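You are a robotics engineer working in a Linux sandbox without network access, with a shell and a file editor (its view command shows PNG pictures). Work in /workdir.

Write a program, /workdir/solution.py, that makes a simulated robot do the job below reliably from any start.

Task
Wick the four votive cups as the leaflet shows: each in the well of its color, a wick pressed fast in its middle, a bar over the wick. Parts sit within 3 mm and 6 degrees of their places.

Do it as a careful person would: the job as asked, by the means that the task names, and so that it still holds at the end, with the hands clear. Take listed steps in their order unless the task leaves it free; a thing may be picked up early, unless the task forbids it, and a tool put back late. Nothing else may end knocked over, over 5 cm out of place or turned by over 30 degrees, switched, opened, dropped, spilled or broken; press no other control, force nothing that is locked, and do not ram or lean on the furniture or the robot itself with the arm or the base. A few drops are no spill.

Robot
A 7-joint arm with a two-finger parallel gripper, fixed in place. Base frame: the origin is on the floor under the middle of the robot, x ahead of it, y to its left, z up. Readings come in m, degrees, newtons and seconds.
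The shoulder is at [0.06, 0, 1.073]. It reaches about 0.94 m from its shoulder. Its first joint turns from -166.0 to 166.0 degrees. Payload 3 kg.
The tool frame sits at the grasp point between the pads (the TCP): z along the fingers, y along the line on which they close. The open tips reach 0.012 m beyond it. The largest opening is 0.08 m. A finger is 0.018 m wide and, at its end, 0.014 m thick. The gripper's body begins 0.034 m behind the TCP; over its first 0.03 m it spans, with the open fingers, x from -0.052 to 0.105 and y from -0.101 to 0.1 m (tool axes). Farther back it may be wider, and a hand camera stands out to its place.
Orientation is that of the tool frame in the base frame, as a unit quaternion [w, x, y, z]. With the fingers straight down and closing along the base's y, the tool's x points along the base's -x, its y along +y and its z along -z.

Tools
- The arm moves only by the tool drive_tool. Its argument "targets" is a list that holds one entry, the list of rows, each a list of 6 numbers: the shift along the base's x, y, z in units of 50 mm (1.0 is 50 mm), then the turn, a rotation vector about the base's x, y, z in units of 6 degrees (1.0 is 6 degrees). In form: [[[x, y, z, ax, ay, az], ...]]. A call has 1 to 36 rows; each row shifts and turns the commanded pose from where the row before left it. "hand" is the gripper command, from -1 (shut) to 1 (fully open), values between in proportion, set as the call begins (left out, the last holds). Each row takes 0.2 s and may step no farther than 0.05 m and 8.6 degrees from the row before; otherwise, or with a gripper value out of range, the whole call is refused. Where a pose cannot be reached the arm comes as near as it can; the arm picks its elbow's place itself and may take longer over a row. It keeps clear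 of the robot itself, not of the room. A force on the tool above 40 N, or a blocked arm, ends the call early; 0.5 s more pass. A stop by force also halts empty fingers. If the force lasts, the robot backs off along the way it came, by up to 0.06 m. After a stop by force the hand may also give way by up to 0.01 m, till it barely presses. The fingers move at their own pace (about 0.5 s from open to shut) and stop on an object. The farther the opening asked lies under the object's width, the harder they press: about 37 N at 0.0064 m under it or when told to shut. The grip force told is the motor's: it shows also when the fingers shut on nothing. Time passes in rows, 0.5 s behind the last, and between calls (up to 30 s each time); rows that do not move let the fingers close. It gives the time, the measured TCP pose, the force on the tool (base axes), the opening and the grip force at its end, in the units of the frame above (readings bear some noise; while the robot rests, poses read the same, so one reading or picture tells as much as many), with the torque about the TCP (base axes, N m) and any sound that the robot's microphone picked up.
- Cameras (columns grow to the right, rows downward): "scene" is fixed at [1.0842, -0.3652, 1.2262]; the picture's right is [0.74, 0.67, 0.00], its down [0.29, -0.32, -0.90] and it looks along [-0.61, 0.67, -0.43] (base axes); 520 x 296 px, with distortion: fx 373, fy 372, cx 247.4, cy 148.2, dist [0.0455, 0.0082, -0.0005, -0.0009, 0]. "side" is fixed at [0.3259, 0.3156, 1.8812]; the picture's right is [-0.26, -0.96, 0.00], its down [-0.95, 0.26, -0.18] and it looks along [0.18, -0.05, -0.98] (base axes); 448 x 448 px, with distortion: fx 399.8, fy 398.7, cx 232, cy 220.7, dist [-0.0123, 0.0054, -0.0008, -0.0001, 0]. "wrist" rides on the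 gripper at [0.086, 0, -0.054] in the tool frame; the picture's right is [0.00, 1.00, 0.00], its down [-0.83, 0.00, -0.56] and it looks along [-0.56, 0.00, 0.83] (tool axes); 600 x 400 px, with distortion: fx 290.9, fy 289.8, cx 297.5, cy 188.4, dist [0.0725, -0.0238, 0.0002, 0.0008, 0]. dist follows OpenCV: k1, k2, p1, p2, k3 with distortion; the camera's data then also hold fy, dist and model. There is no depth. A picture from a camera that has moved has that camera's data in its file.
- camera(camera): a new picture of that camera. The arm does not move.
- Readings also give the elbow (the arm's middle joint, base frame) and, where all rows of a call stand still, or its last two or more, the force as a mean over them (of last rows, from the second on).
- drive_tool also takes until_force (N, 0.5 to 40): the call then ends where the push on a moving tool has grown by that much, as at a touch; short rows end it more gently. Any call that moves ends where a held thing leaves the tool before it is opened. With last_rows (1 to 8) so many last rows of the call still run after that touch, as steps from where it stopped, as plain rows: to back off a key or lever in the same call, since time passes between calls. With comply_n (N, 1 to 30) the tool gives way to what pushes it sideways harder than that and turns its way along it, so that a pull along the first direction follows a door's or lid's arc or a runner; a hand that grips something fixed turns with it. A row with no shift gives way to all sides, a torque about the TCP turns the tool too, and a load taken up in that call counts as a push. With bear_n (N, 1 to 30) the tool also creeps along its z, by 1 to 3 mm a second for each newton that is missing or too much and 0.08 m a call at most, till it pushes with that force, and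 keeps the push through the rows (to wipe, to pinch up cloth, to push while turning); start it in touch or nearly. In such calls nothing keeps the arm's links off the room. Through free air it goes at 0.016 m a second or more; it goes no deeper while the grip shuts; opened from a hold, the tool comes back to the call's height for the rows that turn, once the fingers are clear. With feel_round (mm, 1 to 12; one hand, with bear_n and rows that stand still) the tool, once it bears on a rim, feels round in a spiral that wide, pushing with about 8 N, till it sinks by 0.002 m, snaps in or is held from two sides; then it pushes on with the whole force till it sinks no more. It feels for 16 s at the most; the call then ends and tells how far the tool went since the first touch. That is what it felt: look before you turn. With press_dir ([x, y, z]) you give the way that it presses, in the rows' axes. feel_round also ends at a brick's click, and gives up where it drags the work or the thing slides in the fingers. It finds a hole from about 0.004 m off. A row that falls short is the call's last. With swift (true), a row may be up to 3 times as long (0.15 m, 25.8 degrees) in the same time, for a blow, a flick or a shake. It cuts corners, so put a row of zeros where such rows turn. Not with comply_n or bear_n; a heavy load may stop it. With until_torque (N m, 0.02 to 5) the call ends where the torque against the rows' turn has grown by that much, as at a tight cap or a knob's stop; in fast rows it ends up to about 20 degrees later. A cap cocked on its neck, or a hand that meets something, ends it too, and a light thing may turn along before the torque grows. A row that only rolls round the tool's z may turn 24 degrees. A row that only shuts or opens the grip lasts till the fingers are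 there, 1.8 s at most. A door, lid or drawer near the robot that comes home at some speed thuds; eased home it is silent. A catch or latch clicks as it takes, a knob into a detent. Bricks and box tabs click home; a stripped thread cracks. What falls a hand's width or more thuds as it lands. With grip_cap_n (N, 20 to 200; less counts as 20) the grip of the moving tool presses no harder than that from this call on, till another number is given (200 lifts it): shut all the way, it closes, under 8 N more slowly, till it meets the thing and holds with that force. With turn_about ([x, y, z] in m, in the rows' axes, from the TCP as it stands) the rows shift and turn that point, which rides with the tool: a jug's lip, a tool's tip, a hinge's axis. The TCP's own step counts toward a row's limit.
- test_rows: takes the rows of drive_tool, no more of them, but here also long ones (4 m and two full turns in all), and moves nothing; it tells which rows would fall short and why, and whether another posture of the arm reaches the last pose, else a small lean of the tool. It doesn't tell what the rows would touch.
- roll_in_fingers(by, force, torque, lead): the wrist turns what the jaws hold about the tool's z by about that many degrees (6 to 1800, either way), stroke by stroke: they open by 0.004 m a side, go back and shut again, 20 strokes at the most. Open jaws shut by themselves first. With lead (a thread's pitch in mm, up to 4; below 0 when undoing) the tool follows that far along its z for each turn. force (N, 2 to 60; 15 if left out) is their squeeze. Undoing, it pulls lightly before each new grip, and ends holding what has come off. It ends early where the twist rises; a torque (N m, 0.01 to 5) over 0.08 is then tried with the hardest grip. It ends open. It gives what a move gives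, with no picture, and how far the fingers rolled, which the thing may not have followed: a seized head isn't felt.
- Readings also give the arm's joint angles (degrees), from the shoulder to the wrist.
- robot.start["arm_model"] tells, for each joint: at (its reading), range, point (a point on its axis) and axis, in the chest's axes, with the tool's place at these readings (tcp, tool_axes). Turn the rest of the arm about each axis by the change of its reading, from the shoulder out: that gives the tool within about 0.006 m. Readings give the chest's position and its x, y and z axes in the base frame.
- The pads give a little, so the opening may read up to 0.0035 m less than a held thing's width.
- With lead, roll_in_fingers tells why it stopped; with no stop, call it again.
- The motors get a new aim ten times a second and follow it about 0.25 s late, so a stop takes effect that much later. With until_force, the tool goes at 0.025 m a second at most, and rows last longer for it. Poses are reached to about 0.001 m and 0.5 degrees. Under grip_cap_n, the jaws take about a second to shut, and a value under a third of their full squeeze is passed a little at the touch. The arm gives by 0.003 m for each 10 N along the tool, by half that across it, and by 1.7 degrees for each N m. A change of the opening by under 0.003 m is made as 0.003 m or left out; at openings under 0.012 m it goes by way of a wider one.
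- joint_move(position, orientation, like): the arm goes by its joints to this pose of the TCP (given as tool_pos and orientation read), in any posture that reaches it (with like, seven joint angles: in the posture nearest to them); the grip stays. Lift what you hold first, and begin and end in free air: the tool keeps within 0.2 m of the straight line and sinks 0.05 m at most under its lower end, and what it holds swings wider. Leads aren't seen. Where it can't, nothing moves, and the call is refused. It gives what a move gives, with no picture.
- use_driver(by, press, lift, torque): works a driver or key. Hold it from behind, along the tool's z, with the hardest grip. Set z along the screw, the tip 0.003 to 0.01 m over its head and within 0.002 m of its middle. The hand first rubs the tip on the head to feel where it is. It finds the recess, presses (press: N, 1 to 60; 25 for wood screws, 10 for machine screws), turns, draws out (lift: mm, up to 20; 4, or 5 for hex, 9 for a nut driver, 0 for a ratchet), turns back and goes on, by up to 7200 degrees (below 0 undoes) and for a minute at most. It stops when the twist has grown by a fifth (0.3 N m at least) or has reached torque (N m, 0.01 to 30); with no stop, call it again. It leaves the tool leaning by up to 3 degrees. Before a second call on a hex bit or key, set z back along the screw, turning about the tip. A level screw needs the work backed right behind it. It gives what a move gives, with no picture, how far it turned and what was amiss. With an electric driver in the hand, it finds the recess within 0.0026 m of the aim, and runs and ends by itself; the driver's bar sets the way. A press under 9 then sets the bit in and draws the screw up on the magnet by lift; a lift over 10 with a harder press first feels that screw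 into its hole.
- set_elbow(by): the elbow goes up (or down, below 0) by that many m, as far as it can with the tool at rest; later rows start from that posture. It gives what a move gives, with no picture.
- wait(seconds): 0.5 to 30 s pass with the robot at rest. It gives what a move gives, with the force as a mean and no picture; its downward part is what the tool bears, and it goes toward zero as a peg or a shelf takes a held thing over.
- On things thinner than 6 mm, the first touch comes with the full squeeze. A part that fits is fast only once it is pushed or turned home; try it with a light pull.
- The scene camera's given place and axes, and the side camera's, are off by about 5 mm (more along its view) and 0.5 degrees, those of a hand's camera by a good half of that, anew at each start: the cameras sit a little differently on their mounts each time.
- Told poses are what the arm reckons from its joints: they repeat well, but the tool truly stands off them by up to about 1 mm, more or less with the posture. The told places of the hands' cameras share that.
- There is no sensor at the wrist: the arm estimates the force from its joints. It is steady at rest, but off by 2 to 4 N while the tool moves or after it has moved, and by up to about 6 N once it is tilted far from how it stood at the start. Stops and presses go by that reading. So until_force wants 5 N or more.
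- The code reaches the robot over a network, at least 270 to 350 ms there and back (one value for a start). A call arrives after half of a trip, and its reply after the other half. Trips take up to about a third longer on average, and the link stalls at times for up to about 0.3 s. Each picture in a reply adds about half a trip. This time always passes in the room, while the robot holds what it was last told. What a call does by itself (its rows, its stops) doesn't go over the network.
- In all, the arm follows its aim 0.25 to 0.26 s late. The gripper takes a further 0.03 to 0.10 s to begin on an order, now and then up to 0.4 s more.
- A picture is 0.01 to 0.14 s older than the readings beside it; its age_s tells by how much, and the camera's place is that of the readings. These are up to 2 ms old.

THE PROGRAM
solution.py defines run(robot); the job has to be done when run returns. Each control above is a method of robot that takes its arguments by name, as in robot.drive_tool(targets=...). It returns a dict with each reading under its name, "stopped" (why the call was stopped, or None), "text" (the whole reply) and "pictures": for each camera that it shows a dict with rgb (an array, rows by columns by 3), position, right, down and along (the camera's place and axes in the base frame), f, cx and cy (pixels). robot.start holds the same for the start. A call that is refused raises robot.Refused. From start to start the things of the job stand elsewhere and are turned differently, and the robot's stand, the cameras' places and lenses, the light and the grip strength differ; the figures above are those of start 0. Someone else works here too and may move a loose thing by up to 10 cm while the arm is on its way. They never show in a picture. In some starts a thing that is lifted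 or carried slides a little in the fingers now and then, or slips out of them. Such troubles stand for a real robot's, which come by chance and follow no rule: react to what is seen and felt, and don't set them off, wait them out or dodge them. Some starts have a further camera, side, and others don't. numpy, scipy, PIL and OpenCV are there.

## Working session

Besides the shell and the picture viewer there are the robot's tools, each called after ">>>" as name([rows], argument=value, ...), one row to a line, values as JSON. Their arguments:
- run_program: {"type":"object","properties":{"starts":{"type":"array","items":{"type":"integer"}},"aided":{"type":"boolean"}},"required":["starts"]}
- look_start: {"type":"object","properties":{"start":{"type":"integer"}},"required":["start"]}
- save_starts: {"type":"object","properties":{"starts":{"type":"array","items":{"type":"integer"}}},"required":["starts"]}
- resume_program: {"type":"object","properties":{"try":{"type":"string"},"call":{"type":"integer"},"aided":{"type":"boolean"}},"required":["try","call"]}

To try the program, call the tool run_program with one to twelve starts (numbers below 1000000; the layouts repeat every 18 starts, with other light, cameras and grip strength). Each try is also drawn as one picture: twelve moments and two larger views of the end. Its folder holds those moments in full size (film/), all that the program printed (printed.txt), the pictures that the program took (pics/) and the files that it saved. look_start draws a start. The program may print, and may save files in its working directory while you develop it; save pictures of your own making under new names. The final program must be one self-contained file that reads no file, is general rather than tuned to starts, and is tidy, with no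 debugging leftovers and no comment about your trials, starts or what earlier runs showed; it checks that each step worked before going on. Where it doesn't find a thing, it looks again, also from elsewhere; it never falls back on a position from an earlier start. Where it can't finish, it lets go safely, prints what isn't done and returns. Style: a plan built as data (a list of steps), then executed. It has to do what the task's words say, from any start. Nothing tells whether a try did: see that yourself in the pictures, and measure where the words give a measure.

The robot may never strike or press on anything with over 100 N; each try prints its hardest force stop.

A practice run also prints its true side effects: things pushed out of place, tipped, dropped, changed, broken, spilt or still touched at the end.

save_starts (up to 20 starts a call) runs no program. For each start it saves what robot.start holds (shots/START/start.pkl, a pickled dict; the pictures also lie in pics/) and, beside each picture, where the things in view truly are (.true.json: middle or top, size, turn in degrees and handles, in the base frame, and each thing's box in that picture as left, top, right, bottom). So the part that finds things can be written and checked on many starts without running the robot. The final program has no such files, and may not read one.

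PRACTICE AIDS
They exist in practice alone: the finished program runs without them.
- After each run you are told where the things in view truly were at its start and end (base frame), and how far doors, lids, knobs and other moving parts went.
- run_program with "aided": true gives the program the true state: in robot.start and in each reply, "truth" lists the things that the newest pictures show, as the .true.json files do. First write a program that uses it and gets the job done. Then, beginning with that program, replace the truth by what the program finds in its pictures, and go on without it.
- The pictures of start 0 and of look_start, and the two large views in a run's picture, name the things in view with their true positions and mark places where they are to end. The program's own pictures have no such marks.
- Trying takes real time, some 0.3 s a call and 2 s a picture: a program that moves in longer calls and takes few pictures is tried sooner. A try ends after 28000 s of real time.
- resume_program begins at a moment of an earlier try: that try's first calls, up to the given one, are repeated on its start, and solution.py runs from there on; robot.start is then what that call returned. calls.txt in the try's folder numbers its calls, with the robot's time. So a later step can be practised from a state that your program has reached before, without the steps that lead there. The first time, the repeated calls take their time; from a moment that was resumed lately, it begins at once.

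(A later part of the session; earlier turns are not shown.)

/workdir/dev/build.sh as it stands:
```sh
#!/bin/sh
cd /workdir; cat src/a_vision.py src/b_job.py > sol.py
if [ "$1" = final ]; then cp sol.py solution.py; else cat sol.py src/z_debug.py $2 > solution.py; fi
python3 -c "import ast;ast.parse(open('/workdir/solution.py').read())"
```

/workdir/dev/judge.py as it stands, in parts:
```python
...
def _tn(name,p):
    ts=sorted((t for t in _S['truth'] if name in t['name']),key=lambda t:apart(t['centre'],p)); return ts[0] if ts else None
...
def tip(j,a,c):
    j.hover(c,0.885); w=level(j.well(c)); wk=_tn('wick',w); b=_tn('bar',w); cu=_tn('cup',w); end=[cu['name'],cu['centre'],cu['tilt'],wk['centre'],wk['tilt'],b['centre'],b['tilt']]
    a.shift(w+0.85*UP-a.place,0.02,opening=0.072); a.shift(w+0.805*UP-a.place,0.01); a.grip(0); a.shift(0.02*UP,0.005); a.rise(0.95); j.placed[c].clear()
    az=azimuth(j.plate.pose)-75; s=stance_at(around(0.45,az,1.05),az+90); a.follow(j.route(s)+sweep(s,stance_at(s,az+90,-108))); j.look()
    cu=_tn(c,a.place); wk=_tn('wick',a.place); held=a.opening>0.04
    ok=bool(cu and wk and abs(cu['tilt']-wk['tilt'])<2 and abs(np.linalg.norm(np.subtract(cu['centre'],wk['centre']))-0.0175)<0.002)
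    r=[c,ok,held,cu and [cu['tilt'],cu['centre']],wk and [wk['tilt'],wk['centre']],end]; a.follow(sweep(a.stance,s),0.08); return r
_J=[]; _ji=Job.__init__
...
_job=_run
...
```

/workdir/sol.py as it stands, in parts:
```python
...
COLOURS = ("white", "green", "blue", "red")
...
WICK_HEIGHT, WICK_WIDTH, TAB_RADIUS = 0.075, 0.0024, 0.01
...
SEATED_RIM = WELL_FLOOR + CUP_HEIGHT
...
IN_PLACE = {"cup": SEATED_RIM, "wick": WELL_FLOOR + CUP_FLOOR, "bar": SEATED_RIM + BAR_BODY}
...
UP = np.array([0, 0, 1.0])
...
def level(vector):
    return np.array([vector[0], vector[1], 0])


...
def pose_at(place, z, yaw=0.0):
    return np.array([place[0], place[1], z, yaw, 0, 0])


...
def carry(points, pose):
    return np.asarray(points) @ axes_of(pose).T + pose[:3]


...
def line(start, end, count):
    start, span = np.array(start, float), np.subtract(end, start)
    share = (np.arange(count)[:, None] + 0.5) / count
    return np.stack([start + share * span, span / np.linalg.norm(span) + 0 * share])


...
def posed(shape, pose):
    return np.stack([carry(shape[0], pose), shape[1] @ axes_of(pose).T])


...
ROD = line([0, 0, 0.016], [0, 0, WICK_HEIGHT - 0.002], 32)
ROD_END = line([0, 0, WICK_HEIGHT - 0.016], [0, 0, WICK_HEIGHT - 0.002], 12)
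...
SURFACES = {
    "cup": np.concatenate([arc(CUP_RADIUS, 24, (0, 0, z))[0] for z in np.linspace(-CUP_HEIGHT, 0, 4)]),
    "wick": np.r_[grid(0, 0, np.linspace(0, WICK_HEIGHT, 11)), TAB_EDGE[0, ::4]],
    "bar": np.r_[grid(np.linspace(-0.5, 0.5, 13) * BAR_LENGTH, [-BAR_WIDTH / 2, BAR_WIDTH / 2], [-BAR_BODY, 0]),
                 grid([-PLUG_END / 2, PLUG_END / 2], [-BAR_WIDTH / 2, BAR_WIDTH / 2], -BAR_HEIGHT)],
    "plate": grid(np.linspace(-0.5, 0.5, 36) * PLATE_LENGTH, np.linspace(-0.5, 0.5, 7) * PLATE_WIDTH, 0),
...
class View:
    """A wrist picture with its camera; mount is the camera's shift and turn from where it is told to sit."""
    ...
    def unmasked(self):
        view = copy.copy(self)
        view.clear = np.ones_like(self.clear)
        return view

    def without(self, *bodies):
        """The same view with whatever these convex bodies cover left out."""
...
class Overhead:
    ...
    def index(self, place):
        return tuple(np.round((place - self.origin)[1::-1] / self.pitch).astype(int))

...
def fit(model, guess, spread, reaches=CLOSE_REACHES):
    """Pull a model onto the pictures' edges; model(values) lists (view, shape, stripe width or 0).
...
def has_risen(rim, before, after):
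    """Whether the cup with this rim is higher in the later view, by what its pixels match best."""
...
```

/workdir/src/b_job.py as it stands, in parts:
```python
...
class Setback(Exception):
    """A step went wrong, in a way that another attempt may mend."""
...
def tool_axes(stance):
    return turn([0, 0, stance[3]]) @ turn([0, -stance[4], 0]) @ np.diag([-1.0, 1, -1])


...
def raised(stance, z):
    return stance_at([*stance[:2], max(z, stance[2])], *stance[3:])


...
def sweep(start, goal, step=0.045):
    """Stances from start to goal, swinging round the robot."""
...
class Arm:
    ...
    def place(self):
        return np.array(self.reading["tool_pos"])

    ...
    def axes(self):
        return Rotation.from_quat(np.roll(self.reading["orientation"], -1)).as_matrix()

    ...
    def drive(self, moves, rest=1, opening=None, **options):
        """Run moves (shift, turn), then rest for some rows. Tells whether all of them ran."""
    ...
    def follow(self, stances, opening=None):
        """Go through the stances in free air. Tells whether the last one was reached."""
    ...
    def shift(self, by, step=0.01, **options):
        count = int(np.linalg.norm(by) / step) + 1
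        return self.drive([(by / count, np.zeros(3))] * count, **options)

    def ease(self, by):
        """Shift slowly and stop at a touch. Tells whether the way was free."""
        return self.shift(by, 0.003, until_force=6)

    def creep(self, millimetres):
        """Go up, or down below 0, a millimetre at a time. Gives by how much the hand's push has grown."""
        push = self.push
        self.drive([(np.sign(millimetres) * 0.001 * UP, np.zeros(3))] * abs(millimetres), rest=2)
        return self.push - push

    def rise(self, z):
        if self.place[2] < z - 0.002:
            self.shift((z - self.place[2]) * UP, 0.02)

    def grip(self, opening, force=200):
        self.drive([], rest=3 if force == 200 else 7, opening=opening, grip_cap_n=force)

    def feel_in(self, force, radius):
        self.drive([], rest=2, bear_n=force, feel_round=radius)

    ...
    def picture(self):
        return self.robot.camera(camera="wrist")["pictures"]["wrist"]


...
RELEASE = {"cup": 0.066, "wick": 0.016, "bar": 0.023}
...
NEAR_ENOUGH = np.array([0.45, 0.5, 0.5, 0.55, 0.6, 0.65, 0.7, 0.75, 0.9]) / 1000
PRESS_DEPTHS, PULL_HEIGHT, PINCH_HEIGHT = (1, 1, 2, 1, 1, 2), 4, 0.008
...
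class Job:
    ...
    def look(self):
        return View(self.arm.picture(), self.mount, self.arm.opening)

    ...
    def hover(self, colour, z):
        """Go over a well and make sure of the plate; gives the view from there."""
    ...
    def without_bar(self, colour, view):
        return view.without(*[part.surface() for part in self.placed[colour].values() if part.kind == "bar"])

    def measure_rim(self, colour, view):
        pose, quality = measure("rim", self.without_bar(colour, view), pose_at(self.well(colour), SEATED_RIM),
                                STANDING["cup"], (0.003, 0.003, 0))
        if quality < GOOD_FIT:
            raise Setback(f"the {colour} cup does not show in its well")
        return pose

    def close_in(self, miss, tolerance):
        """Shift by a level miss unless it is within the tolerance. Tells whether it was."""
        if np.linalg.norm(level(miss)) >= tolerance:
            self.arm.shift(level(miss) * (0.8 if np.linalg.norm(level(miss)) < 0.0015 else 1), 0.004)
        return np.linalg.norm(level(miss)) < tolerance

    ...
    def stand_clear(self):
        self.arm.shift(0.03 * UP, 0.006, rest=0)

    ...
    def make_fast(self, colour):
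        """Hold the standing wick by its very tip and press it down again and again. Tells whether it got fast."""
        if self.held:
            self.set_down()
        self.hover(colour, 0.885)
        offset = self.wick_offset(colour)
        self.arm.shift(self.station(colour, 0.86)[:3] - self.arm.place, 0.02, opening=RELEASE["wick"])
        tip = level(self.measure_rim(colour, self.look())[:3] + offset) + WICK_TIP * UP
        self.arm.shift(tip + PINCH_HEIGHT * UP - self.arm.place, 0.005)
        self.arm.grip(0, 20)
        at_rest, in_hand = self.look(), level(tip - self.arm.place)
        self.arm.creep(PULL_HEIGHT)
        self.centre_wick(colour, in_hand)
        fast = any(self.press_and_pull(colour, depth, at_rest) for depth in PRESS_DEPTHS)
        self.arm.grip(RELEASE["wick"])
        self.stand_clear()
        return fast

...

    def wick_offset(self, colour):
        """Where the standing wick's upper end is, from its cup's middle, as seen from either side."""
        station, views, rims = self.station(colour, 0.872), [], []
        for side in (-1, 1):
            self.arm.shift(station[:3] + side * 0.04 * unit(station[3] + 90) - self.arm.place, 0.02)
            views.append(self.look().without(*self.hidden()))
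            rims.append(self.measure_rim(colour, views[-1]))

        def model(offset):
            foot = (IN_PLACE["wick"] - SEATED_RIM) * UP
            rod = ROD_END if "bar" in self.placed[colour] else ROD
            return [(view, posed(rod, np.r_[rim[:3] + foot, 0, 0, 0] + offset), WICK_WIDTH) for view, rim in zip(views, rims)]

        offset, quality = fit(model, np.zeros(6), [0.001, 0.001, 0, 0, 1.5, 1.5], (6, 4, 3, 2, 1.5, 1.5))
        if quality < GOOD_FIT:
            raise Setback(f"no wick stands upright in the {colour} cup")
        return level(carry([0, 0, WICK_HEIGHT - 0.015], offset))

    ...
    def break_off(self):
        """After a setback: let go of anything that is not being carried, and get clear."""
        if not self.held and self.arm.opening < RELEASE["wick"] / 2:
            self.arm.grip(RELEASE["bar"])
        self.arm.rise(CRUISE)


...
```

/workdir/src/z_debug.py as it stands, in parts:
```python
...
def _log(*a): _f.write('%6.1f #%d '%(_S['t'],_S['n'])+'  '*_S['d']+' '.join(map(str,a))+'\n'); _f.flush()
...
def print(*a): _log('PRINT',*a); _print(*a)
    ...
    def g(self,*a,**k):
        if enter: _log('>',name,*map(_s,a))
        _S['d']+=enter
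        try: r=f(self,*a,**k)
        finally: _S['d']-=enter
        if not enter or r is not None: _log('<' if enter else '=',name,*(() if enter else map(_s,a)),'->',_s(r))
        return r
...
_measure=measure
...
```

```bash
cd /workdir && sed -n 1,330p src/a_vision.py
```

```text
"""Wick four votive cups: seat each cup in the well of its colour, press a wick fast in it, lay a bar over the wick.

All things are found in the wrist camera's pictures, by matching their outlines. Lengths are in m, angles in degrees.
A pose is [x, y, z, yaw, lean about x, lean about y] of a cup's rim, a wick's foot, a bar's top, the plate's top or the
leaflet's foot. A shape is a pair of arrays: points on an outline and the outline's direction at each of them.
"""
import contextlib
import copy
import functools
import itertools
from dataclasses import dataclass

import cv2
import numpy as np
from scipy.optimize import least_squares
from scipy.spatial import Delaunay
from scipy.spatial.transform import Rotation

# ---------------------------------------------------------------------------------------------------------- dimensions

COLOURS = ("white", "green", "blue", "red")
TABLE = 0.74
PLATE_LENGTH, PLATE_WIDTH, PLATE_TOP = 0.35, 0.11, TABLE + 0.02
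SLOTS = (-0.129, -0.043, 0.043, 0.129)
WELL_ASIDE, WELL_RADIUS, WELL_FLOOR = 0.012, 0.0288, PLATE_TOP - 0.008
LABEL_ASIDE, LABEL_LENGTH, LABEL_WIDTH = -0.0371, 0.0659, 0.0185
CUP_RADIUS, CUP_BORE, CUP_BASE, CUP_HEIGHT, CUP_FLOOR, CUP_FLANK = 0.028, 0.025, 0.026, 0.052, 0.006, 0.0485
WICK_HEIGHT, WICK_WIDTH, TAB_RADIUS = 0.075, 0.0024, 0.01
BAR_LENGTH, BAR_WIDTH, BAR_HEIGHT, BAR_BODY, HOLE_RADIUS = 0.074, 0.016, 0.014, 0.009, 0.002
PLUG_ROOT, PLUG_END, FUNNEL_RADIUS = 0.046, 0.043, 0.005
LEAFLET_WIDTH, LEAFLET_RISE = 0.42, np.array([0, 0.135, 0.265])
SEATED_RIM = WELL_FLOOR + CUP_HEIGHT
ON_TABLE = {"cup": TABLE + CUP_HEIGHT, "wick": TABLE, "bar": TABLE + BAR_HEIGHT}
IN_PLACE = {"cup": SEATED_RIM, "wick": WELL_FLOOR + CUP_FLOOR, "bar": SEATED_RIM + BAR_BODY}
MIDDLE = {"cup": -CUP_HEIGHT / 2, "wick": WICK_HEIGHT / 2, "bar": -BAR_HEIGHT / 2}
RESTING_LEANS = {"cup": (0, 90), "wick": (0, 97), "bar": (0, 90, 180)}
LEANS = {"cup": (0, 20, 35, 50, 70, 90), "wick": (0, 25, 38, 65, 75, 86, 97, 110), "bar": (0, 90, 180)}

SHOULDER = np.array([0.06, 0, 1.073])
CAMERA_PLACE = np.array([0.0862, 0, -0.0536])
CAMERA_AXES = np.array([[0, 1, 0], [-0.827, 0, -0.5622], [-0.5622, 0, 0.827]]).T
UP = np.array([0, 0, 1.0])


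# ------------------------------------------------------------------------------------------------------------ geometry

def unit(angle):
    return np.array([np.cos(np.radians(angle)), np.sin(np.radians(angle)), 0])


def bearing(vector):
    return float(np.degrees(np.arctan2(vector[1], vector[0])))


def apart(a, b):
    """Level distance between two places."""
    return float(np.hypot(a[0] - b[0], a[1] - b[1]))


def level(vector):
    return np.array([vector[0], vector[1], 0])


def wrap(angle, middle=0.0, period=360):
    return middle + (angle - middle + period / 2) % period - period / 2


def turn(vector):
    return Rotation.from_rotvec(vector, degrees=True).as_matrix()


def pose_at(place, z, yaw=0.0):
    return np.array([place[0], place[1], z, yaw, 0, 0])


def axes_of(pose):
    return Rotation.from_euler("ZYX", [pose[3], pose[5], pose[4]], degrees=True).as_matrix()


def carry(points, pose):
    return np.asarray(points) @ axes_of(pose).T + pose[:3]


def grid(xs, ys, zs):
    return np.stack(np.meshgrid(xs, ys, zs), -1).reshape(-1, 3)


def arc(radius, count, centre=(0, 0, 0), middle=0, half=180):
    angles = np.radians(middle + half * ((2 * np.arange(count) + 1) / count - 1))
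    cos, sin = np.cos(angles), np.sin(angles)
    return np.stack([radius * np.c_[cos, sin, 0 * cos] + centre, np.c_[-sin, cos, 0 * cos]])


def line(start, end, count):
    start, span = np.array(start, float), np.subtract(end, start)
    share = (np.arange(count)[:, None] + 0.5) / count
    return np.stack([start + share * span, span / np.linalg.norm(span) + 0 * share])


def join(*shapes):
    return np.concatenate(shapes, 1)


def polygon(corners, step):
    return join(*[line(a, b, round(np.linalg.norm(b - a) / step)) for a, b in zip(corners, np.roll(corners, -1, 0))])


def rectangle(length, width, step, centre=(0, 0, 0)):
    corners = np.array([(-1, -1, 0), (1, -1, 0), (1, 1, 0), (-1, 1, 0)])
    return polygon(corners * [length / 2, width / 2, 0] + centre, step)


def posed(shape, pose):
    return np.stack([carry(shape[0], pose), shape[1] @ axes_of(pose).T])


def shifted(shape, offsets):
    """The shape once for each offset."""
    return np.stack(np.broadcast_arrays(shape[0] + offsets[..., None, :], shape[1]))


PLATE_EDGES = join(rectangle(PLATE_LENGTH, PLATE_WIDTH, 0.005),
                   *[arc(WELL_RADIUS, 48, (u, WELL_ASIDE, 0)) for u in SLOTS],
                   *[rectangle(LABEL_LENGTH, LABEL_WIDTH, 0.004, (u, LABEL_ASIDE, 0)) for u in SLOTS])
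RIM_EDGES = join(arc(CUP_RADIUS - 0.00015, 72), arc(CUP_BORE, 72))
TAB_EDGE = arc(TAB_RADIUS - 0.0002, 32, (0, 0, 0.001))
ROD = line([0, 0, 0.016], [0, 0, WICK_HEIGHT - 0.002], 32)
ROD_END = line([0, 0, WICK_HEIGHT - 0.016], [0, 0, WICK_HEIGHT - 0.002], 12)
BAR_TOP = rectangle(BAR_LENGTH, BAR_WIDTH, 0.002)
BAR_PROFILE = np.array([(BAR_LENGTH / 2, BAR_WIDTH / 2, 0), (BAR_LENGTH / 2, BAR_WIDTH / 2, -BAR_BODY),
                        (PLUG_ROOT / 2, BAR_WIDTH / 2, -BAR_BODY), (PLUG_END / 2, BAR_WIDTH / 2, -BAR_HEIGHT)])
BAR_FACES = [join(BAR_TOP, arc(HOLE_RADIUS, 16)),
             polygon(np.r_[BAR_PROFILE, BAR_PROFILE[::-1] * [-1, 1, 1]], 0.002),
             join(rectangle(PLUG_END, BAR_WIDTH, 0.002, -BAR_HEIGHT * UP), arc(FUNNEL_RADIUS, 32, -BAR_HEIGHT * UP),
                  shifted(BAR_TOP[:, np.abs(BAR_TOP[0, :, 0]) > PLUG_ROOT / 2 + 0.003], -BAR_BODY * UP))]
LEAFLET_EDGES = join(line([-LEAFLET_WIDTH / 2, 0, 0], [LEAFLET_WIDTH / 2, 0, 0], 42),
                     *[line([x, 0, 0], [x, 0, 0] + LEAFLET_RISE / 2, 15) for x in (-LEAFLET_WIDTH / 2, LEAFLET_WIDTH / 2)])

SURFACES = {
    "cup": np.concatenate([arc(CUP_RADIUS, 24, (0, 0, z))[0] for z in np.linspace(-CUP_HEIGHT, 0, 4)]),
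    "wick": np.r_[grid(0, 0, np.linspace(0, WICK_HEIGHT, 11)), TAB_EDGE[0, ::4]],
    "bar": np.r_[grid(np.linspace(-0.5, 0.5, 13) * BAR_LENGTH, [-BAR_WIDTH / 2, BAR_WIDTH / 2], [-BAR_BODY, 0]),
                 grid([-PLUG_END / 2, PLUG_END / 2], [-BAR_WIDTH / 2, BAR_WIDTH / 2], -BAR_HEIGHT)],
    "plate": grid(np.linspace(-0.5, 0.5, 36) * PLATE_LENGTH, np.linspace(-0.5, 0.5, 7) * PLATE_WIDTH, 0),
    "leaflet": np.concatenate([grid(np.linspace(-0.5, 0.5, 29) * LEAFLET_WIDTH, 0, 0) + share * LEAFLET_RISE
                               for share in np.linspace(0, 1, 21)]),
}


def resting(kind, place, floor, yaw, lean, pitch=0.0):
    """The pose of a part that touches a level floor, with its middle over the place."""
    pose = np.array([0, 0, 0, yaw, lean, pitch], float)
    pose[:3] = level(place - carry(MIDDLE[kind] * UP, pose)) + (floor - carry(SURFACES[kind], pose)[:, 2].min()) * UP
    return pose


# ------------------------------------------------------------------------------------------------------------ pictures

def sample(image, pixels, border=cv2.BORDER_REPLICATE):
    """The image's values at an array of pixel places."""
    rows = np.ascontiguousarray(pixels, np.float32).reshape(-1, pixels.shape[-2], 2)
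    values = cv2.remap(image, rows, None, cv2.INTER_LINEAR, borderMode=border)
    return values.reshape(pixels.shape[:-1] + image.shape[2:])


def slopes(image):
    return cv2.Sobel(image, -1, 1, 0, scale=1 / 8), cv2.Sobel(image, -1, 0, 1, scale=1 / 8)


class View:
    """A wrist picture with its camera; mount is the camera's shift and turn from where it is told to sit."""

    def __init__(self, picture, mount, opening):
        left, _, right = np.linalg.svd(np.array([picture[key] for key in ("right", "down", "along")]).T)
        self.told_axes, self.told_place = left @ right, np.array(picture["position"], float)
        self.tool_axes = self.told_axes @ CAMERA_AXES.T
        self.tool = self.told_place - self.tool_axes @ CAMERA_PLACE
        self.focal = np.array([picture["f"], picture["fy"]])
        self.centre = np.array([picture["cx"], picture["cy"]])
        self.lens = np.array(picture["dist"], float)
        self.remount(mount)

        self.tone = cv2.GaussianBlur(np.asarray(picture["rgb"], np.float32) + 20, (0, 0), 0.7)
        self.log = np.log(self.tone)
        self.grain = 2.5 * float(np.sqrt(np.median(np.square(slopes(self.log)).sum((0, 3)))))
        self.wood = np.median(self.log[::4, ::4] - self.log[::4, ::4, 1:2], (0, 1))
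        self.clear = np.ones(self.log.shape[:2], np.float32)
        pad = grid([-0.011, 0.011], [-0.001, 0.016], [-0.008, 0.0115])
        shank = np.r_[grid([-0.011, 0.011], [0.007, 0.016], -0.006), grid([-0.014, 0.016], [0.008, 0.04], -0.05)]
        fingers = [(part + [0, opening / 2, 0]) * [1, side, 1] for part in (pad, shank) for side in (-1, 1)]
        self.clear = self.without(*[self.tool + part @ self.tool_axes.T for part in fingers]).clear

    def remount(self, mount):
        self.place = self.told_place + self.told_axes @ mount[:3]
        self.axes = self.told_axes @ turn(mount[3:])

    def unmasked(self):
        view = copy.copy(self)
        view.clear = np.ones_like(self.clear)
        return view

    def without(self, *bodies):
        """The same view with whatever these convex bodies cover left out."""
        view = copy.copy(self)
        view.clear = self.clear.copy()
        for body in bodies:
            body = body[(body - self.place) @ self.axes[:, 2] > 0.01]
            if len(body) > 2:
                hull = cv2.convexHull(self.project(body).round().astype(np.int32))
                cv2.fillConvexPoly(view.clear, hull, 0)
                cv2.polylines(view.clear, [hull], True, 0, 5)
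        return view

    def project(self, points):
        local = (points - self.place) @ self.axes
        depth = np.maximum(local[..., 2], 1e-3)
        x, y = np.clip(local[..., 0] / depth, -1.5, 1.5), np.clip(local[..., 1] / depth, -1.2, 1.2)
        k1, k2, p1, p2, k3 = self.lens
        r = x * x + y * y
        gain = 1 + r * (k1 + r * (k2 + r * k3))
        bent = [x * gain + 2 * p1 * x * y + p2 * (r + 2 * x * x), y * gain + p1 * (r + 2 * y * y) + 2 * p2 * x * y]
        return np.stack(bent, -1) * self.focal + self.centre

    def pixel(self, points):
        """The size of a pixel at these points."""
        return np.linalg.norm(points - self.place, axis=-1) / self.focal[0]

    def usable(self, pixels):
        return sample(self.clear, pixels, cv2.BORDER_CONSTANT) > 0.99

    def shows(self, points):
        return self.usable(self.project(np.atleast_2d(points)))

    def colours(self, points):
        return sample(self.log, self.project(np.atleast_2d(points)))

    def across(self, shape):
        """The shape's pixels, and the unit steps across it there."""
        pixels = self.project(shape[0])
        ahead = self.project(shape[0] + 1e-4 * shape[1]) - pixels
        return pixels, ahead[..., ::-1] * [1, -1] / (np.linalg.norm(ahead, axis=-1, keepdims=True) + 1e-12)

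    def edge_score(self, shape):
        """How much of the shape lies along edges of the picture, up to 1."""
        pixels, normal = self.across(shape)
        over, along = (np.square(sample(self.log, pixels + step) - sample(self.log, pixels - step)).sum(-1) / 2
                       for step in (0.7 * normal, 0.7 * normal[..., ::-1] * [1, -1]))
        return np.mean((over - along) / (over + along + self.grain ** 2) * self.usable(pixels), -1)

    def rod_score(self, shape):
        """How much of the shape lies along a thin stripe, up to 1."""
        pixels, normal = self.across(shape)
        step = (WICK_WIDTH / 2 / self.pixel(shape[0]) + 1.5)[..., None] * normal
        middle, left, right = (sample(self.log, pixels + side * step) for side in (0, -1, 1))
        power = np.maximum((left - middle) * (right - middle), 0).sum(-1)
        return np.mean(power / (power + self.grain ** 2) * self.usable(pixels), -1)

    def seek(self, shape, reach, width):
        """For each point the step across the shape to the nearest clear edge (or stripe that wide), and its weight."""
        pixels, normal = self.across(shape)
        steps = np.arange(-reach - 0.5, reach + 0.6, 0.5)
        ways = pixels[:, None] + steps[:, None] * normal[:, None]

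        def contrast(aside):
            near, far = (sample(self.tone, ways + ((aside + more) * normal)[:, None]) for more in (-0.6, 0.6))
            return np.linalg.norm(far - near, axis=-1)

        half = np.maximum(width / 2 / self.pixel(shape[0]), 0.9)[:, None]
        strength = np.sqrt(contrast(half) * contrast(-half)) if width else contrast(0)
        peak = (strength[:, 1:-1] >= strength[:, :-2]) & (strength[:, 1:-1] >= strength[:, 2:])
        best = np.argmax(peak * strength[:, 1:-1] * np.exp(-(steps[1:-1] / reach) ** 2), 1)
        each = np.arange(len(best))
        before, top, after = (strength[each, best + i] for i in range(3))
        found, usable = peak[each, best], self.usable(pixels)
        shift = steps[best + 1] + found * 0.25 * (before - after) / np.minimum(before - 2 * top + after, -1e-9)
        noise = 0.7 * self.grain * sample(self.tone, pixels).mean(-1)
        return pixels, normal, shift, found * usable * top ** 2 / (top ** 2 + noise ** 2), usable


class Overhead:
    """A view redrawn as from straight above, true to scale for things at the height z."""

    def __init__(self, view, z):
        height = view.place[2] - z
        self.pitch = height / view.focal[0]
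        spread = np.array(view.clear.shape[::-1]) / 2 / view.focal
        rays = grid([-spread[0], 0, spread[0]], [-spread[1], 0, spread[1]], 1) @ view.axes.T
        corners = view.place + height * np.clip(rays / np.maximum(-rays[:, 2:], 0.1), -1.5, 1.5)
        self.origin = np.array([*corners.min(0)[:2], z])
        xs, ys = (np.arange(self.origin[i], corners[:, i].max(), self.pitch) for i in (0, 1))
        pixels = view.project(np.stack(np.broadcast_arrays(xs, ys[:, None], z), -1))
        self.log, self.clear, self.grain = sample(view.log, pixels), view.usable(pixels), view.grain

    def place(self, column, row):
        return self.origin + self.pitch * np.array([column, row, 0])

    def index(self, place):
        return tuple(np.round((place - self.origin)[1::-1] / self.pitch).astype(int))

    def blur(self, image, size):
        return cv2.GaussianBlur(image, (0, 0), size / self.pitch)

    def match(self, shape):
        """The edge score of a level shape, for every place."""
        gx, gy = slopes(self.log)
        weight = self.clear / ((gx * gx + gy * gy).sum(-1) + self.grain ** 2)
        columns, rows = np.round(shape[0, :, :2] / self.pitch).astype(int).T
        half = max(np.abs(columns).max(), np.abs(rows).max())
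        double = 2 * np.arctan2(shape[1, :, 0], -shape[1, :, 1])
        score = 0
        for field, part in ((gx * gx - gy * gy, np.cos(double)), (2 * gx * gy, np.sin(double))):
            kernel = np.zeros((2 * half + 1, 2 * half + 1), np.float32)
            np.add.at(kernel, (rows + half, columns + half), part / len(part))
            score = score + cv2.filter2D(field.sum(-1) * weight, -1, kernel, borderType=cv2.BORDER_CONSTANT)
        return score

    def strips(self, tint, length, width):
        """For every place, how clearly a strip of this size outdoes both its sides in the tint, and its yaw."""
        image = self.blur(self.log @ np.float32(tint), max(width / 8, 0.3 * self.pitch))
        pixels = np.stack(np.meshgrid(*map(np.arange, image.shape[::-1])), -1)
        half, yaws, scores = int(length / 2 / self.pitch), np.arange(0, 180, 6), []
        for yaw in yaws:
            aside = (0.8 * width / self.pitch + 1) * unit(yaw + 90)[:2]
            rise = image - np.maximum(sample(image, pixels + aside), sample(image, pixels - aside))
            columns, rows = np.round(np.outer(unit(yaw)[:2], np.arange(-half, half + 1))).astype(int) + half
            kernel = np.zeros((2 * half + 1, 2 * half + 1), np.float32)
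            np.add.at(kernel, (rows, columns), 1 / len(rows))
            scores.append(cv2.filter2D(rise / (np.abs(rise) + 0.1) * self.clear, -1, kernel))
        return np.max(scores, 0), yaws[np.argmax(scores, 0)]
```

```bash
cd /workdir && sed -n 330,630p src/a_vision.py; cat dev/t28.py
```

```text
    def peaks(self, score, least, spacing, most):
        size = 2 * int(spacing / self.pitch) + 1
        tops = (score >= cv2.dilate(score, np.ones((size, size), np.uint8))) & (score > least) & self.clear
        found = sorted(zip(*np.nonzero(tops)), key=lambda at: -score[at])[:most]
        return [(self.place(column, row), float(score[row, column])) for row, column in found]


CLOSE_REACHES = (3, 2, 1.5, 1.5, 1.5)


def fit(model, guess, spread, reaches=CLOSE_REACHES):
    """Pull a model onto the pictures' edges; model(values) lists (view, shape, stripe width or 0).

    spread tells how far each value is likely to be off. Gives the values and the share of the outline that fits.
    """
    spread, change = np.array(spread, float), np.zeros(len(guess))
    identity = np.eye(len(guess))
    for reach in reaches:
        found = [view.seek(shape, reach, width) for view, shape, width in model(guess + change * spread)]
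        pixels, normal, shift, weight, usable = (np.concatenate(parts) for parts in zip(*found))
        rates = np.zeros((len(pixels), len(guess)))
        for i in np.nonzero(spread)[0]:
            moved = [view.project(shape[0]) for view, shape, _ in model(guess + (change + identity[i] / 1e3) * spread)]
            rates[:, i] = ((np.concatenate(moved) - pixels) * normal).sum(-1) * 1e3
        step = np.zeros(len(guess))
        for _ in range(6):
            trust = weight / (1 + ((shift - rates @ step) / (0.3 * reach)) ** 2) ** 2
            step = np.linalg.solve(rates.T @ (rates * trust[:, None]) + identity, rates.T @ (trust * shift) - change)
        change += step
    fitting = np.sum(weight * (np.abs(shift - rates @ step) < 0.8))
    return guess + change * spread, float(fitting / max(usable.sum(), 0.3 * len(usable)))


# ------------------------------------------------------------------------------------------------------ finding things

@dataclass(eq=False)
class Part:
    kind: str
    pose: np.ndarray
    score: float = 1.0
    colour: str = None
    seen_from: float = np.inf
    misses: int = 0
    doubtful: bool = False

    def surface(self):
        return carry(SURFACES[self.kind], self.pose)

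    @property
    def middle(self):
        return carry(MIDDLE.get(self.kind, 0) * UP, self.pose)

    @property
    def floor(self):
        return float(self.surface()[:, 2].min())

    @property
    def lean(self):
        return min(LEANS[self.kind], key=lambda lean: abs(lean - self.pose[4]))

    @property
    def pitched(self):
        return self.kind == "bar" and abs(self.pose[5]) > 7

    @property
    def standing(self):
        return not self.lean and not self.pitched and self.floor < TABLE + 0.005


def colour_name(log):
    red, green, blue = log
    if red - green > 0.45 and green - blue < 0.45:
        return "red"
    if green - red > 0.05 and green - blue > 0.2:
        return "green"
    if blue - red > 0.12:
        return "blue"
    if abs(red - green) < 0.25 and green - blue < 0.38:
        return "white"
    return None


def find_cups(view):
    overhead = Overhead(view, ON_TABLE["cup"])
    found = overhead.peaks(overhead.match(join(arc(CUP_RADIUS, 150), arc(CUP_BORE - 0.0003, 150))), 0.72, 0.02, 12)
    cups = [Part("cup", pose_at(place, place[2]), score,
                 colour_name(np.median(view.colours(arc(CUP_BORE - 0.003, 40, place)[0]), 0))) for place, score in found]
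    return [cup for cup in cups if cup.colour]


def find_wicks(view):
    """Wicks show as grey discs on the yellower wood, each with a rod rising from its middle."""
    overhead = Overhead(view, TABLE + 0.001)
    blueness = overhead.log[..., 2] - overhead.log[..., 0]
    nudges = 0.8 * overhead.pitch * grid(range(-2, 3), range(-2, 3), 0)
    wicks = []
    for place, _ in overhead.peaks(overhead.blur(blueness, 0.005) - overhead.blur(blueness, 0.014), 0.015, 0.012, 120):
        inner, outer = (view.colours(arc(radius, 24, place)[0]) for radius in (0.006, 0.015))
        steps = (inner - outer) @ [-1, 0, 1]
        step = np.median(steps)
        tab, ground = (np.median(ring - ring[:, 1:2], 0) for ring in (inner, outer))
        glare = np.median(outer[:, 1]) > np.log(255)
        on_wood = step > 0.09 and np.abs(ground - view.wood).max() < 0.12
        if not (glare or on_wood) or step > 0.4 or np.abs(tab - [0.04, 0, -0.06]).max() > 0.12:
            continue
        spots = level(place) + TABLE * UP + nudges
        disc, rod = view.edge_score(shifted(TAB_EDGE, spots)), view.rod_score(shifted(ROD, spots))
        best = np.argmax(disc + rod)
        even = np.mean(np.abs(steps - step) < 0.35 * step)
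        score = max(0.4 * disc[best] + 0.4 * even + 0.2 * rod[best], glare * (0.4 * disc[best] + 0.6 * rod[best]))
        if score > 0.6:
            wicks.append(Part("wick", pose_at(spots[best], TABLE), float(score)))
    return wicks


def find_bars(view):
    """Bars show as oblongs round a dark dot."""
    overhead = Overhead(view, ON_TABLE["bar"])
    red = overhead.log[..., 0]
    dots = (overhead.blur(red, 0.004) - overhead.blur(red, 0.001)) * (overhead.blur(red - overhead.log[..., 2], 0.005) > 0.08)
    yaws = np.arange(0, 180, 2.0)
    outlines = np.stack([posed(BAR_TOP[:, ::2], pose_at([0, 0], 0, yaw)) for yaw in yaws], 1)
    bars = []
    for place, _ in overhead.peaks(dots, 0.04, 0.006, 400):
        if np.percentile(view.colours(arc(0.0055, 12, place)[0])[:, 0], 20) - view.colours(place)[0, 0] > 0.06:
            scores = view.edge_score(shifted(outlines, place))
            if scores.max() > 0.68:
                bars.append(Part("bar", pose_at(place, place[2], yaws[scores.argmax()]), float(scores.max())))
    return bars


def find_plate(view):
    """The plate's likeliest pose, from pairs of coloured labels, and its score."""
    overhead = Overhead(view, PLATE_TOP)
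    red, green, blue = np.moveaxis(overhead.log, -1, 0)
    labels = []
    for vivid in (red - green > 0.35, np.minimum(green - red, green - blue) > 0.02, blue - red > 0.03):
        mask = cv2.morphologyEx((vivid & overhead.clear).astype(np.uint8), cv2.MORPH_CLOSE, np.ones((5, 5), np.uint8))
        for outline in cv2.findContours(mask, cv2.RETR_EXTERNAL, cv2.CHAIN_APPROX_SIMPLE)[0]:
            middle, size, _ = cv2.minAreaRect(outline)
            if np.all(np.abs(np.sort(size) * overhead.pitch - [LABEL_WIDTH, LABEL_LENGTH]) < [0.008, 0.012]):
                labels.append(overhead.place(*middle))
    poses = []
    for first in labels:
        for second in labels:
            gaps, yaw = apart(first, second) / (SLOTS[1] - SLOTS[0]), bearing(second - first)
            if round(gaps) in (1, 2, 3) and abs(gaps - round(gaps)) < 0.08:
                poses += [pose_at(first - u * unit(yaw) - LABEL_ASIDE * unit(yaw + 90), PLATE_TOP, yaw)
                          for u in SLOTS[:-round(gaps)]]
    scored = [(pose, float(view.edge_score(posed(PLATE_EDGES, pose)))) for pose in poses]
    return max(scored, key=lambda found: found[1], default=(None, 0.0))


def read_labels(views, plate):
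    """Which colour belongs to which slot of the plate."""
    slots = {}
    for u in SLOTS:
        patch = carry(grid(u + np.linspace(-0.03, 0.03, 21), LABEL_ASIDE + np.array([-0.007, 0.007]), 0), plate)
        names = [colour_name(np.median(view.colours(patch), 0)) for view in views if view.shows(patch).all()]
        slots[max(COLOURS, key=lambda name: names.count(name) * (1 if name == "white" else 3))] = u
    return slots


def find_leaflet(views, plate):
    """The leaflet's pose, from the long line behind the plate where the wood gives way to paper, and its score."""
    along, back = np.arange(-0.55, 0.55, 0.01), np.arange(0.04, 0.5, 0.004)
    blueness = [view.log[..., 2] - view.log[..., 0] for view in views]
    best = (None, 0.0)
    for yaw in bearing(plate - np.r_[SHOULDER, 0, 0, 0]) - 90 + np.arange(-45, 46, 1.5):
        behind = unit(yaw + 90)
        points = level(plate) + TABLE * UP + along[:, None] * unit(yaw) + back[:, None, None] * behind
        paler = seen = 0
        for view, blue in zip(views, blueness):
            near, far = view.project(points - 0.006 * behind), view.project(points + 0.006 * behind)
            usable = view.usable(near) & view.usable(far)
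            paler = paler + usable * np.clip((sample(blue, far) - sample(blue, near)) / 0.08, -1, 1)
            seen = seen + usable
        local = np.abs((points - plate[:3]) @ axes_of(plate))
        off_plate = (local[..., 0] > PLATE_LENGTH / 2 + 0.015) | (local[..., 1] > PLATE_WIDTH / 2 + 0.015)
        scores = (off_plate * paler / np.maximum(seen, 1)).astype(np.float32)
        scores = cv2.GaussianBlur(cv2.blur(scores, (41, 1), borderType=cv2.BORDER_CONSTANT), (3, 3), 0)
        if scores.max() > best[1]:
            best = pose_at(points.reshape(-1, 3)[scores.argmax()], TABLE, yaw), float(scores.max())
    return best


# ---------------------------------------------------------------------------------------------------- measuring things

def outline(kind, view, pose):
    """What a thing at this pose shows to the view, as terms for fit."""
    if kind == "wick":
        return [(view, posed(TAB_EDGE, pose), 0), (view, posed(ROD, pose), WICK_WIDTH)]
    if kind == "bar":
        return [(view, posed(BAR_FACES[round(pose[4] / 90)], pose), 0)]
    if kind in ("rim", "plate"):
        return [(view, posed(RIM_EDGES if kind == "rim" else PLATE_EDGES, pose), 0)]
    eye = (view.place - pose[:3]) @ axes_of(pose)
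    front, half = bearing(eye), np.degrees(np.arccos(min(CUP_RADIUS / np.hypot(eye[0], eye[1]), 0.99)))
    foot = arc(CUP_RADIUS, 32, -CUP_FLANK * UP, front, 0.8 * half)
    if kind == "held cup":
        sides = [arc(CUP_RADIUS - 0.0003, 12, middle=front + side * 82, half=22) for side in (-1, 1)]
        return [(view.unmasked(), posed(join(foot, arc(CUP_BORE, 48, middle=front, half=105), *sides), pose), 0)]
    flanks = [CUP_RADIUS * unit(front + side * half) for side in (-1, 1)]
    if pose[4] < 45:
        return [(view, posed(join(foot, RIM_EDGES, *[line(x - 0.046 * UP, x - 0.012 * UP, 12) for x in flanks]), pose), 0)]
    base = -CUP_HEIGHT * UP
    near_end = RIM_EDGES[:, ::3] if eye[2] > MIDDLE["cup"] else arc(CUP_BASE, 48, base)
    return [(view, posed(join(near_end, arc(CUP_RADIUS, 24, middle=front, half=half), arc(CUP_BASE, 24, base, front, half),
                              *[line(x - 0.046 * UP, x, 24) for x in flanks]), pose), 0)]


def measure(kind, views, guesses, spread, search=(0.004, 0.004, 0), reaches=CLOSE_REACHES):
    """A thing's exact pose near one of the guesses, and how well it fits; search spans the tool's level x, y and up."""
    def model(pose):
        return [term for view in views for term in outline(kind, view, pose)]

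    views, found = np.atleast_1d(views), []
    heading = bearing(views[0].tool_axes[:, 1]) - 90
    for guess in np.atleast_2d(guesses):
        step = 1.5 * views[0].pixel(guess[:3])
        offsets = grid(*[step * np.arange(-(span // step), span // step + 1) for span in search]) @ turn([0, 0, heading]).T
        scores = -np.linalg.norm(offsets, axis=1) * 5
        for view, shape, width in model(guess):
            scores += (view.rod_score if width else view.edge_score)(shifted(shape[:, ::2], offsets))
        found.append((scores.max(), guess + np.r_[offsets[scores.argmax()], 0, 0, 0]))
    likeliest = sorted(found, key=lambda pair: -pair[0])[:3]
    return max((fit(model, guess, spread, reaches) for _, guess in likeliest), key=lambda pair: pair[1])


def calibrate(views, plate):
    """The camera's mount and the plate's pose that make all views of the plate agree, and how well they do."""
    def model(values):
        for view in views:
            view.remount(values[:6])
        return [(view, posed(PLATE_EDGES, values[6:]), 0) for view in views]

    def misses(change):
        pixels = [view.project(shape[0]) for view, shape, _ in model(guess + change * spread)]
        return np.r_[np.concatenate([(now - mark)[view.usable(mark)][::8].ravel()
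                                     for view, now, mark in zip(views, pixels, marks)]), change]

    guess = np.r_[np.zeros(6), plate]
    spread = np.array([0.004] * 3 + [0.4] * 3 + [0.005, 0.005, 0, 1, 0, 0])
    alone = [measure("plate", view, plate, [0.005, 0.005, 0.005, 1, 0.5, 0.5], (0.022, 0.022, 0), (6, 4, 3, 2, 2))[0]
             for view, _, _ in model(guess)]
    marks = [view.project(carry(PLATE_EDGES[0], pose)) for view, pose in zip(views, alone)]
    rough = guess + least_squares(misses, np.zeros(12), loss="cauchy").x * spread
    values, quality = fit(model, rough, spread, (4, 3, 2, 1.5, 1.5, 1.5))
    return values[:6], values[6:], quality


def has_risen(rim, before, after):
    """Whether the cup with this rim is higher in the later view, by what its pixels match best."""
    radii = np.linspace(CUP_BORE - 0.001, CUP_RADIUS + 0.001, 6)
    points = np.concatenate([arc(radius, 90, rim[:3])[0] for radius in radii])
    points = points[before.shows(points) & after.shows(points)]
    shifts = grid(*[np.linspace(-0.002, 0.002, 9)] * 2, np.linspace(-0.001, 0.005, 13))
    misfit = np.abs(after.colours(points + shifts[:, None]) - before.colours(points)).mean((1, 2))
    return bool(misfit[shifts[:, 2] < 0.0007].min() > 1.15 * misfit[shifts[:, 2] > 0.0013].min())


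# ----------------------------------------------------------------------------------------------- things that have fallen

STRIPS = {"cup": (0.045, 2 * CUP_RADIUS), "wick": (WICK_HEIGHT - 0.005, WICK_WIDTH), "bar": (BAR_LENGTH, BAR_HEIGHT)}
STRIP_TWISTS = {"cup": range(0, 360, 15), "wick": (-2, 2, 178, 182), "bar": (-2, 2, 178, 182)}
TINTS = {"wick": (0, 0, 1), "bar": (2, 0, -1), "white": (-1, 0, 1.3), "green": (-1, 1, 0), "blue": (-1, 0, 1),
         "red": (1, -1, 0)}
FALLEN = [0.003, 0.003, 0.0005, 4, 0.3, 0]


def find_strips(view, kind, colour):
    """Where such parts may be lying, any way up: they show as strips of their own tint."""
    overhead = Overhead(view, TABLE + {"cup": CUP_RADIUS, "wick": 0.005, "bar": 0.012}[kind])
    scores, yaws = overhead.strips(TINTS[colour or kind], *STRIPS[kind])
    parts = []
    for place, clearness in overhead.peaks(scores, 0.25, 0.02, 20):
        shade = np.median(view.colours(arc(STRIPS[kind][1] / 4, 24, place)[0]), 0)
        if colour_name(shade) in ([colour] if colour else ["white", None]):
            yaw = yaws[overhead.index(place)] + 90 * (kind == "wick")
            parts.append(Part(kind, resting(kind, place, TABLE, yaw, RESTING_LEANS[kind][1]), clearness, colour))
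    return parts


def recognise(kind, views, sightings, floors):
    """How a part rests near one of these sightings, flat on one of the floors or propped up, and how well that fits."""
    pitches, found = (0, -17, 17) if kind == "bar" else (0,), []
    for lean in LEANS[kind]:
        twists = STRIP_TWISTS[kind] if lean or kind == "bar" else (0,)
        guesses = [resting(kind, seen.middle, floor, seen.pose[3] + twist, lean, pitch)
                   for seen, floor, twist, pitch in itertools.product(sightings, floors, twists, pitches)]
        pose, quality = measure(kind, views, guesses, [0.003, 0.003, 0.005, 4, 4, 5 * (kind == "bar")], (0.009, 0.009, 0))
        found.append(Part(kind, pose, quality + (0.12 if lean == 180 else 0)))  # an underside has faint edges
    best = max(found, key=lambda part: part.score)
    for lean, floor in itertools.product(RESTING_LEANS[kind], floors):
        flat = resting(kind, best.middle, floor, best.pose[3], lean)
        if np.abs(carry(SURFACES[kind], flat) - best.surface()).max() < 0.004:
            return measure(kind, views, flat, FALLEN if lean else np.multiply(FALLEN, [1, 1, 1, 1, 0, 0]))[0], best.score
    return best.pose, best.score
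import glob,json,sys,collections,re,numpy as np
P=[]; J=[]
for d in sorted(glob.glob(f'runs/{sys.argv[1]}_*')):
    s=int(d.split('start')[1]); L=open(d+'/out.txt').read().split('\n'); last={}; bar={}; miss=None; end=None
    for l in L:
        if ' PULL ' in l: r=json.loads(l.split(' PULL ')[1]); r['s']=s; r['ok']=r['z']>0.7535; P.append(r); last.setdefault(r['c'],[]).append(r)
        if ' miss ' in l: miss=l.split(' miss ')[1]
        if 'BAR SEATED' in l: bar[l.split()[-4]]=(miss,l[l.index('['):])
        if 'JOB END' in l: end=l.split()[0]
    print(s,'end',end)
    try: T=[json.loads(l) for l in open(d+'/trials.txt')]
    except Exception: T=[]
    for t in T:
        e=t[5]; J.append(t[1]); print('   ',t[0],'FAST' if t[1] else 'LOOSE' if t[2] else 'lost',len(last.get(t[0],[])),'tries; wick',np.round((np.subtract(e[3],e[1]))[:2]*1000),'bar',bar.get(t[0]),last[t[0]][-1]['z'] if t[0] in last else '')
print(sum(J),len(J))
def tab(name,key):
    D=collections.defaultdict(list)
    for r in P: D[key(r)].append(r['ok'])
    print(name,' | '.join('%s: %d/%d'%(k,sum(v),len(v)) for k,v in sorted(D.items())))
tab('depth,quick',lambda r:(r['depth'],bool(r['quick']))); tab('seen',lambda r:r['seen']); tab('tilt',lambda r:r['tilt']); tab('start',lambda r:r['s']); tab('steps',lambda r:len(r['F'])-2)
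tab('F',lambda r:round(sum(r['F'][1:-1])))
```

```bash
cd /workdir && cp src/b_job.py dev/b_job_v6.py && python3 - <<'E'
s=open('src/b_job.py').read()
old=s[s.index("        at_rest, in_hand = self.look(), level(tip - self.arm.place)"):s.index("    def wick_offset(self, colour):")]
new='''        at_rest, in_hand = self.without_bar(colour, self.look()), level(tip - self.arm.place)
        fast = self.pull(colour, PULL_HEIGHT, at_rest)
        if not fast:
            self.centre_wick(colour, in_hand)
            fast = any(self.press_and_pull(colour, depth, at_rest) for depth in PRESS_DEPTHS)
        self.arm.grip(RELEASE["wick"])
        self.stand_clear()
        return fast

    def rod_in(self, colour):
        """What shows of the wick in this cup."""
        return ROD_END if "bar" in self.placed[colour] else ROD

    def centre_wick(self, colour, in_hand):
        """Bring the wick, which hangs about so far off the hand's middle, over the middle of its cup."""
        for tolerance in NEAR_ENOUGH:
            view = self.look()
            wick, _ = fit(lambda pose: [(view, posed(self.rod_in(colour), pose), WICK_WIDTH)],
                          pose_at(self.arm.place + in_hand, IN_PLACE["wick"]), [0.001, 0.001, 0, 0, 0, 0], (6, 4, 3, 2, 1.5))
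            if self.close_in(self.measure_rim(colour, view)[:3] - wick[:3], tolerance):
                break

    def press_and_pull(self, colour, depth, at_rest):
        """Press the pinched wick so many millimetres deep, then lift it a little. Tells whether the cup came along."""
        if self.arm.opening < WICK_WIDTH / 4:
            raise Setback("the wick is not between the fingers")
        self.arm.creep(2 - PULL_HEIGHT)
        pushes = []
        while sum(push > 1.3 for push in pushes) < depth and len(pushes) < 4 + depth:
            pushes.append(self.arm.creep(-1))
        return self.pull(colour, depth + PULL_HEIGHT, at_rest)

    def pull(self, colour, millimetres, at_rest):
        """Lift the pinched wick. Tells whether its cup has come along since that view was taken."""
        self.arm.creep(millimetres)
        return has_risen(self.measure_rim(colour, at_rest), at_rest, self.look())

'''
s=s.replace(old,new)
s=s.replace('''            rod = ROD_END if "bar" in self.placed[colour] else ROD
            return [(view, posed(rod, np.r_[rim[:3] + foot, 0, 0, 0] + offset), WICK_WIDTH) for view, rim in zip(views, rims)]
''','''            return [(view, posed(self.rod_in(colour), np.r_[rim[:3] + foot, 0, 0, 0] + offset), WICK_WIDTH)
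                    for view, rim in zip(views, rims)]
''')
open('src/b_job.py','w').write(s)
E
cat > dev/gentle.py <<'E'


# ---- gentle judge: roll the cup both ways with the bar on and see whether the wick moves in the hand
def gentle(j,a,c):
    j.hover(c,0.885); w=level(j.measure_rim(c,j.look())); st=a.stance
    a.shift(w+0.85*UP-a.place,0.02,opening=0.072); a.shift(w+0.805*UP-a.place,0.01); home=a.stance; a.grip(0); a.shift(0.02*UP,0.005); a.rise(0.93)
    up=a.stance; p0=a.picture(); ys=[]; x=a.axes[:,0]; T=[]
    def rod(p):
        q=dict(p0); q['rgb']=p['rgb']; v=View(q,j.mount,a.opening); g=pose_at(up,up[2]-0.805+IN_PLACE['wick'])
        r,ql=fit(lambda pose:[(v,posed(line([0,0,0.058],[0,0,0.068],12),pose),WICK_WIDTH)],g,[0.002,0.002,0,0,0,0],(12,8,4,3,2,1.5))
        rim,q2=_measure('rim',v.unmasked().without(carry(SURFACES['bar'],pose_at(up,up[2]-0.805+IN_PLACE['bar'],up[3]))),pose_at(up,up[2]-0.805+SEATED_RIM),[0.002,0.002,0.001,0,0,0],(0.002,0.002,0))
        return [round(float((r[:3]-g[:3])@tool_axes(up)[:,1]*1000),2),round(ql,2),round(float((rim[:3]-g[:3])@tool_axes(up)[:,1]*1000),2)]
    ys.append(rod(p0))
    for t in (48,-96):
        a.drive([(np.zeros(3),t*x/8)]*8 if t>0 else [(np.zeros(3),t*x/16)]*16,rest=3); ys.append(rod(a.picture())); cu=_tn(c,a.place); wk=_tn('wick',a.place); T.append([cu and cu['tilt'],wk and wk['tilt']])
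    a.drive([(np.zeros(3),6*x)]*8); a.follow([up]); a.follow(sweep(up,raised(home,0.83),0.02)); a.follow([raised(home,0.818)]); a.ease(home[:3]-a.place)
    if a.place[2]>home[2]+0.003: a.feel_in(10,4)
    a.grip(0.072); j.stand_clear(); a.rise(0.885)
    ok=abs(ys[1][0]-ys[2][0])<1.0; _log('GENTLE',_json.dumps(dict(c=c,ok=bool(ok),ys=ys,T=T,n=_S['n']))); return ok
VARY=False
def _run(robot):
    _job(robot); j=_J[0]; out=open('trials.txt','w'); _log('JOB END')
    for c in COLOURS:
        if len(j.placed[c])==3:
            try:
                if not gentle(j,j.arm,c):
                    _log('POST',c); r=any(j.make_fast(c) for _ in range(3)); _log('POSTEND',c,r); gentle(j,j.arm,c)
            except Setback as e: print('judge',e); j.break_off()
    for c in COLOURS:
        if len(j.placed[c])==3:
            try: out.write(_json.dumps(tip(j,j.arm,c))+'\n'); out.flush()
            except Setback as e: print('judge',e); j.break_off()
E
sh dev/build.sh x "dev/judge.py dev/gentle.py"; ls runs | tail -3; cat runs/050_start145/calls.txt | tail -3; grep -n "JOB END" runs/050_start145/out.txt
```

```text
050_start151
050_start152
050_start153
605 1092.3 s drive_tool
606 1092.7 s camera
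607 1097.3 s drive_tool
424: 984.6 #566 JOB END
```

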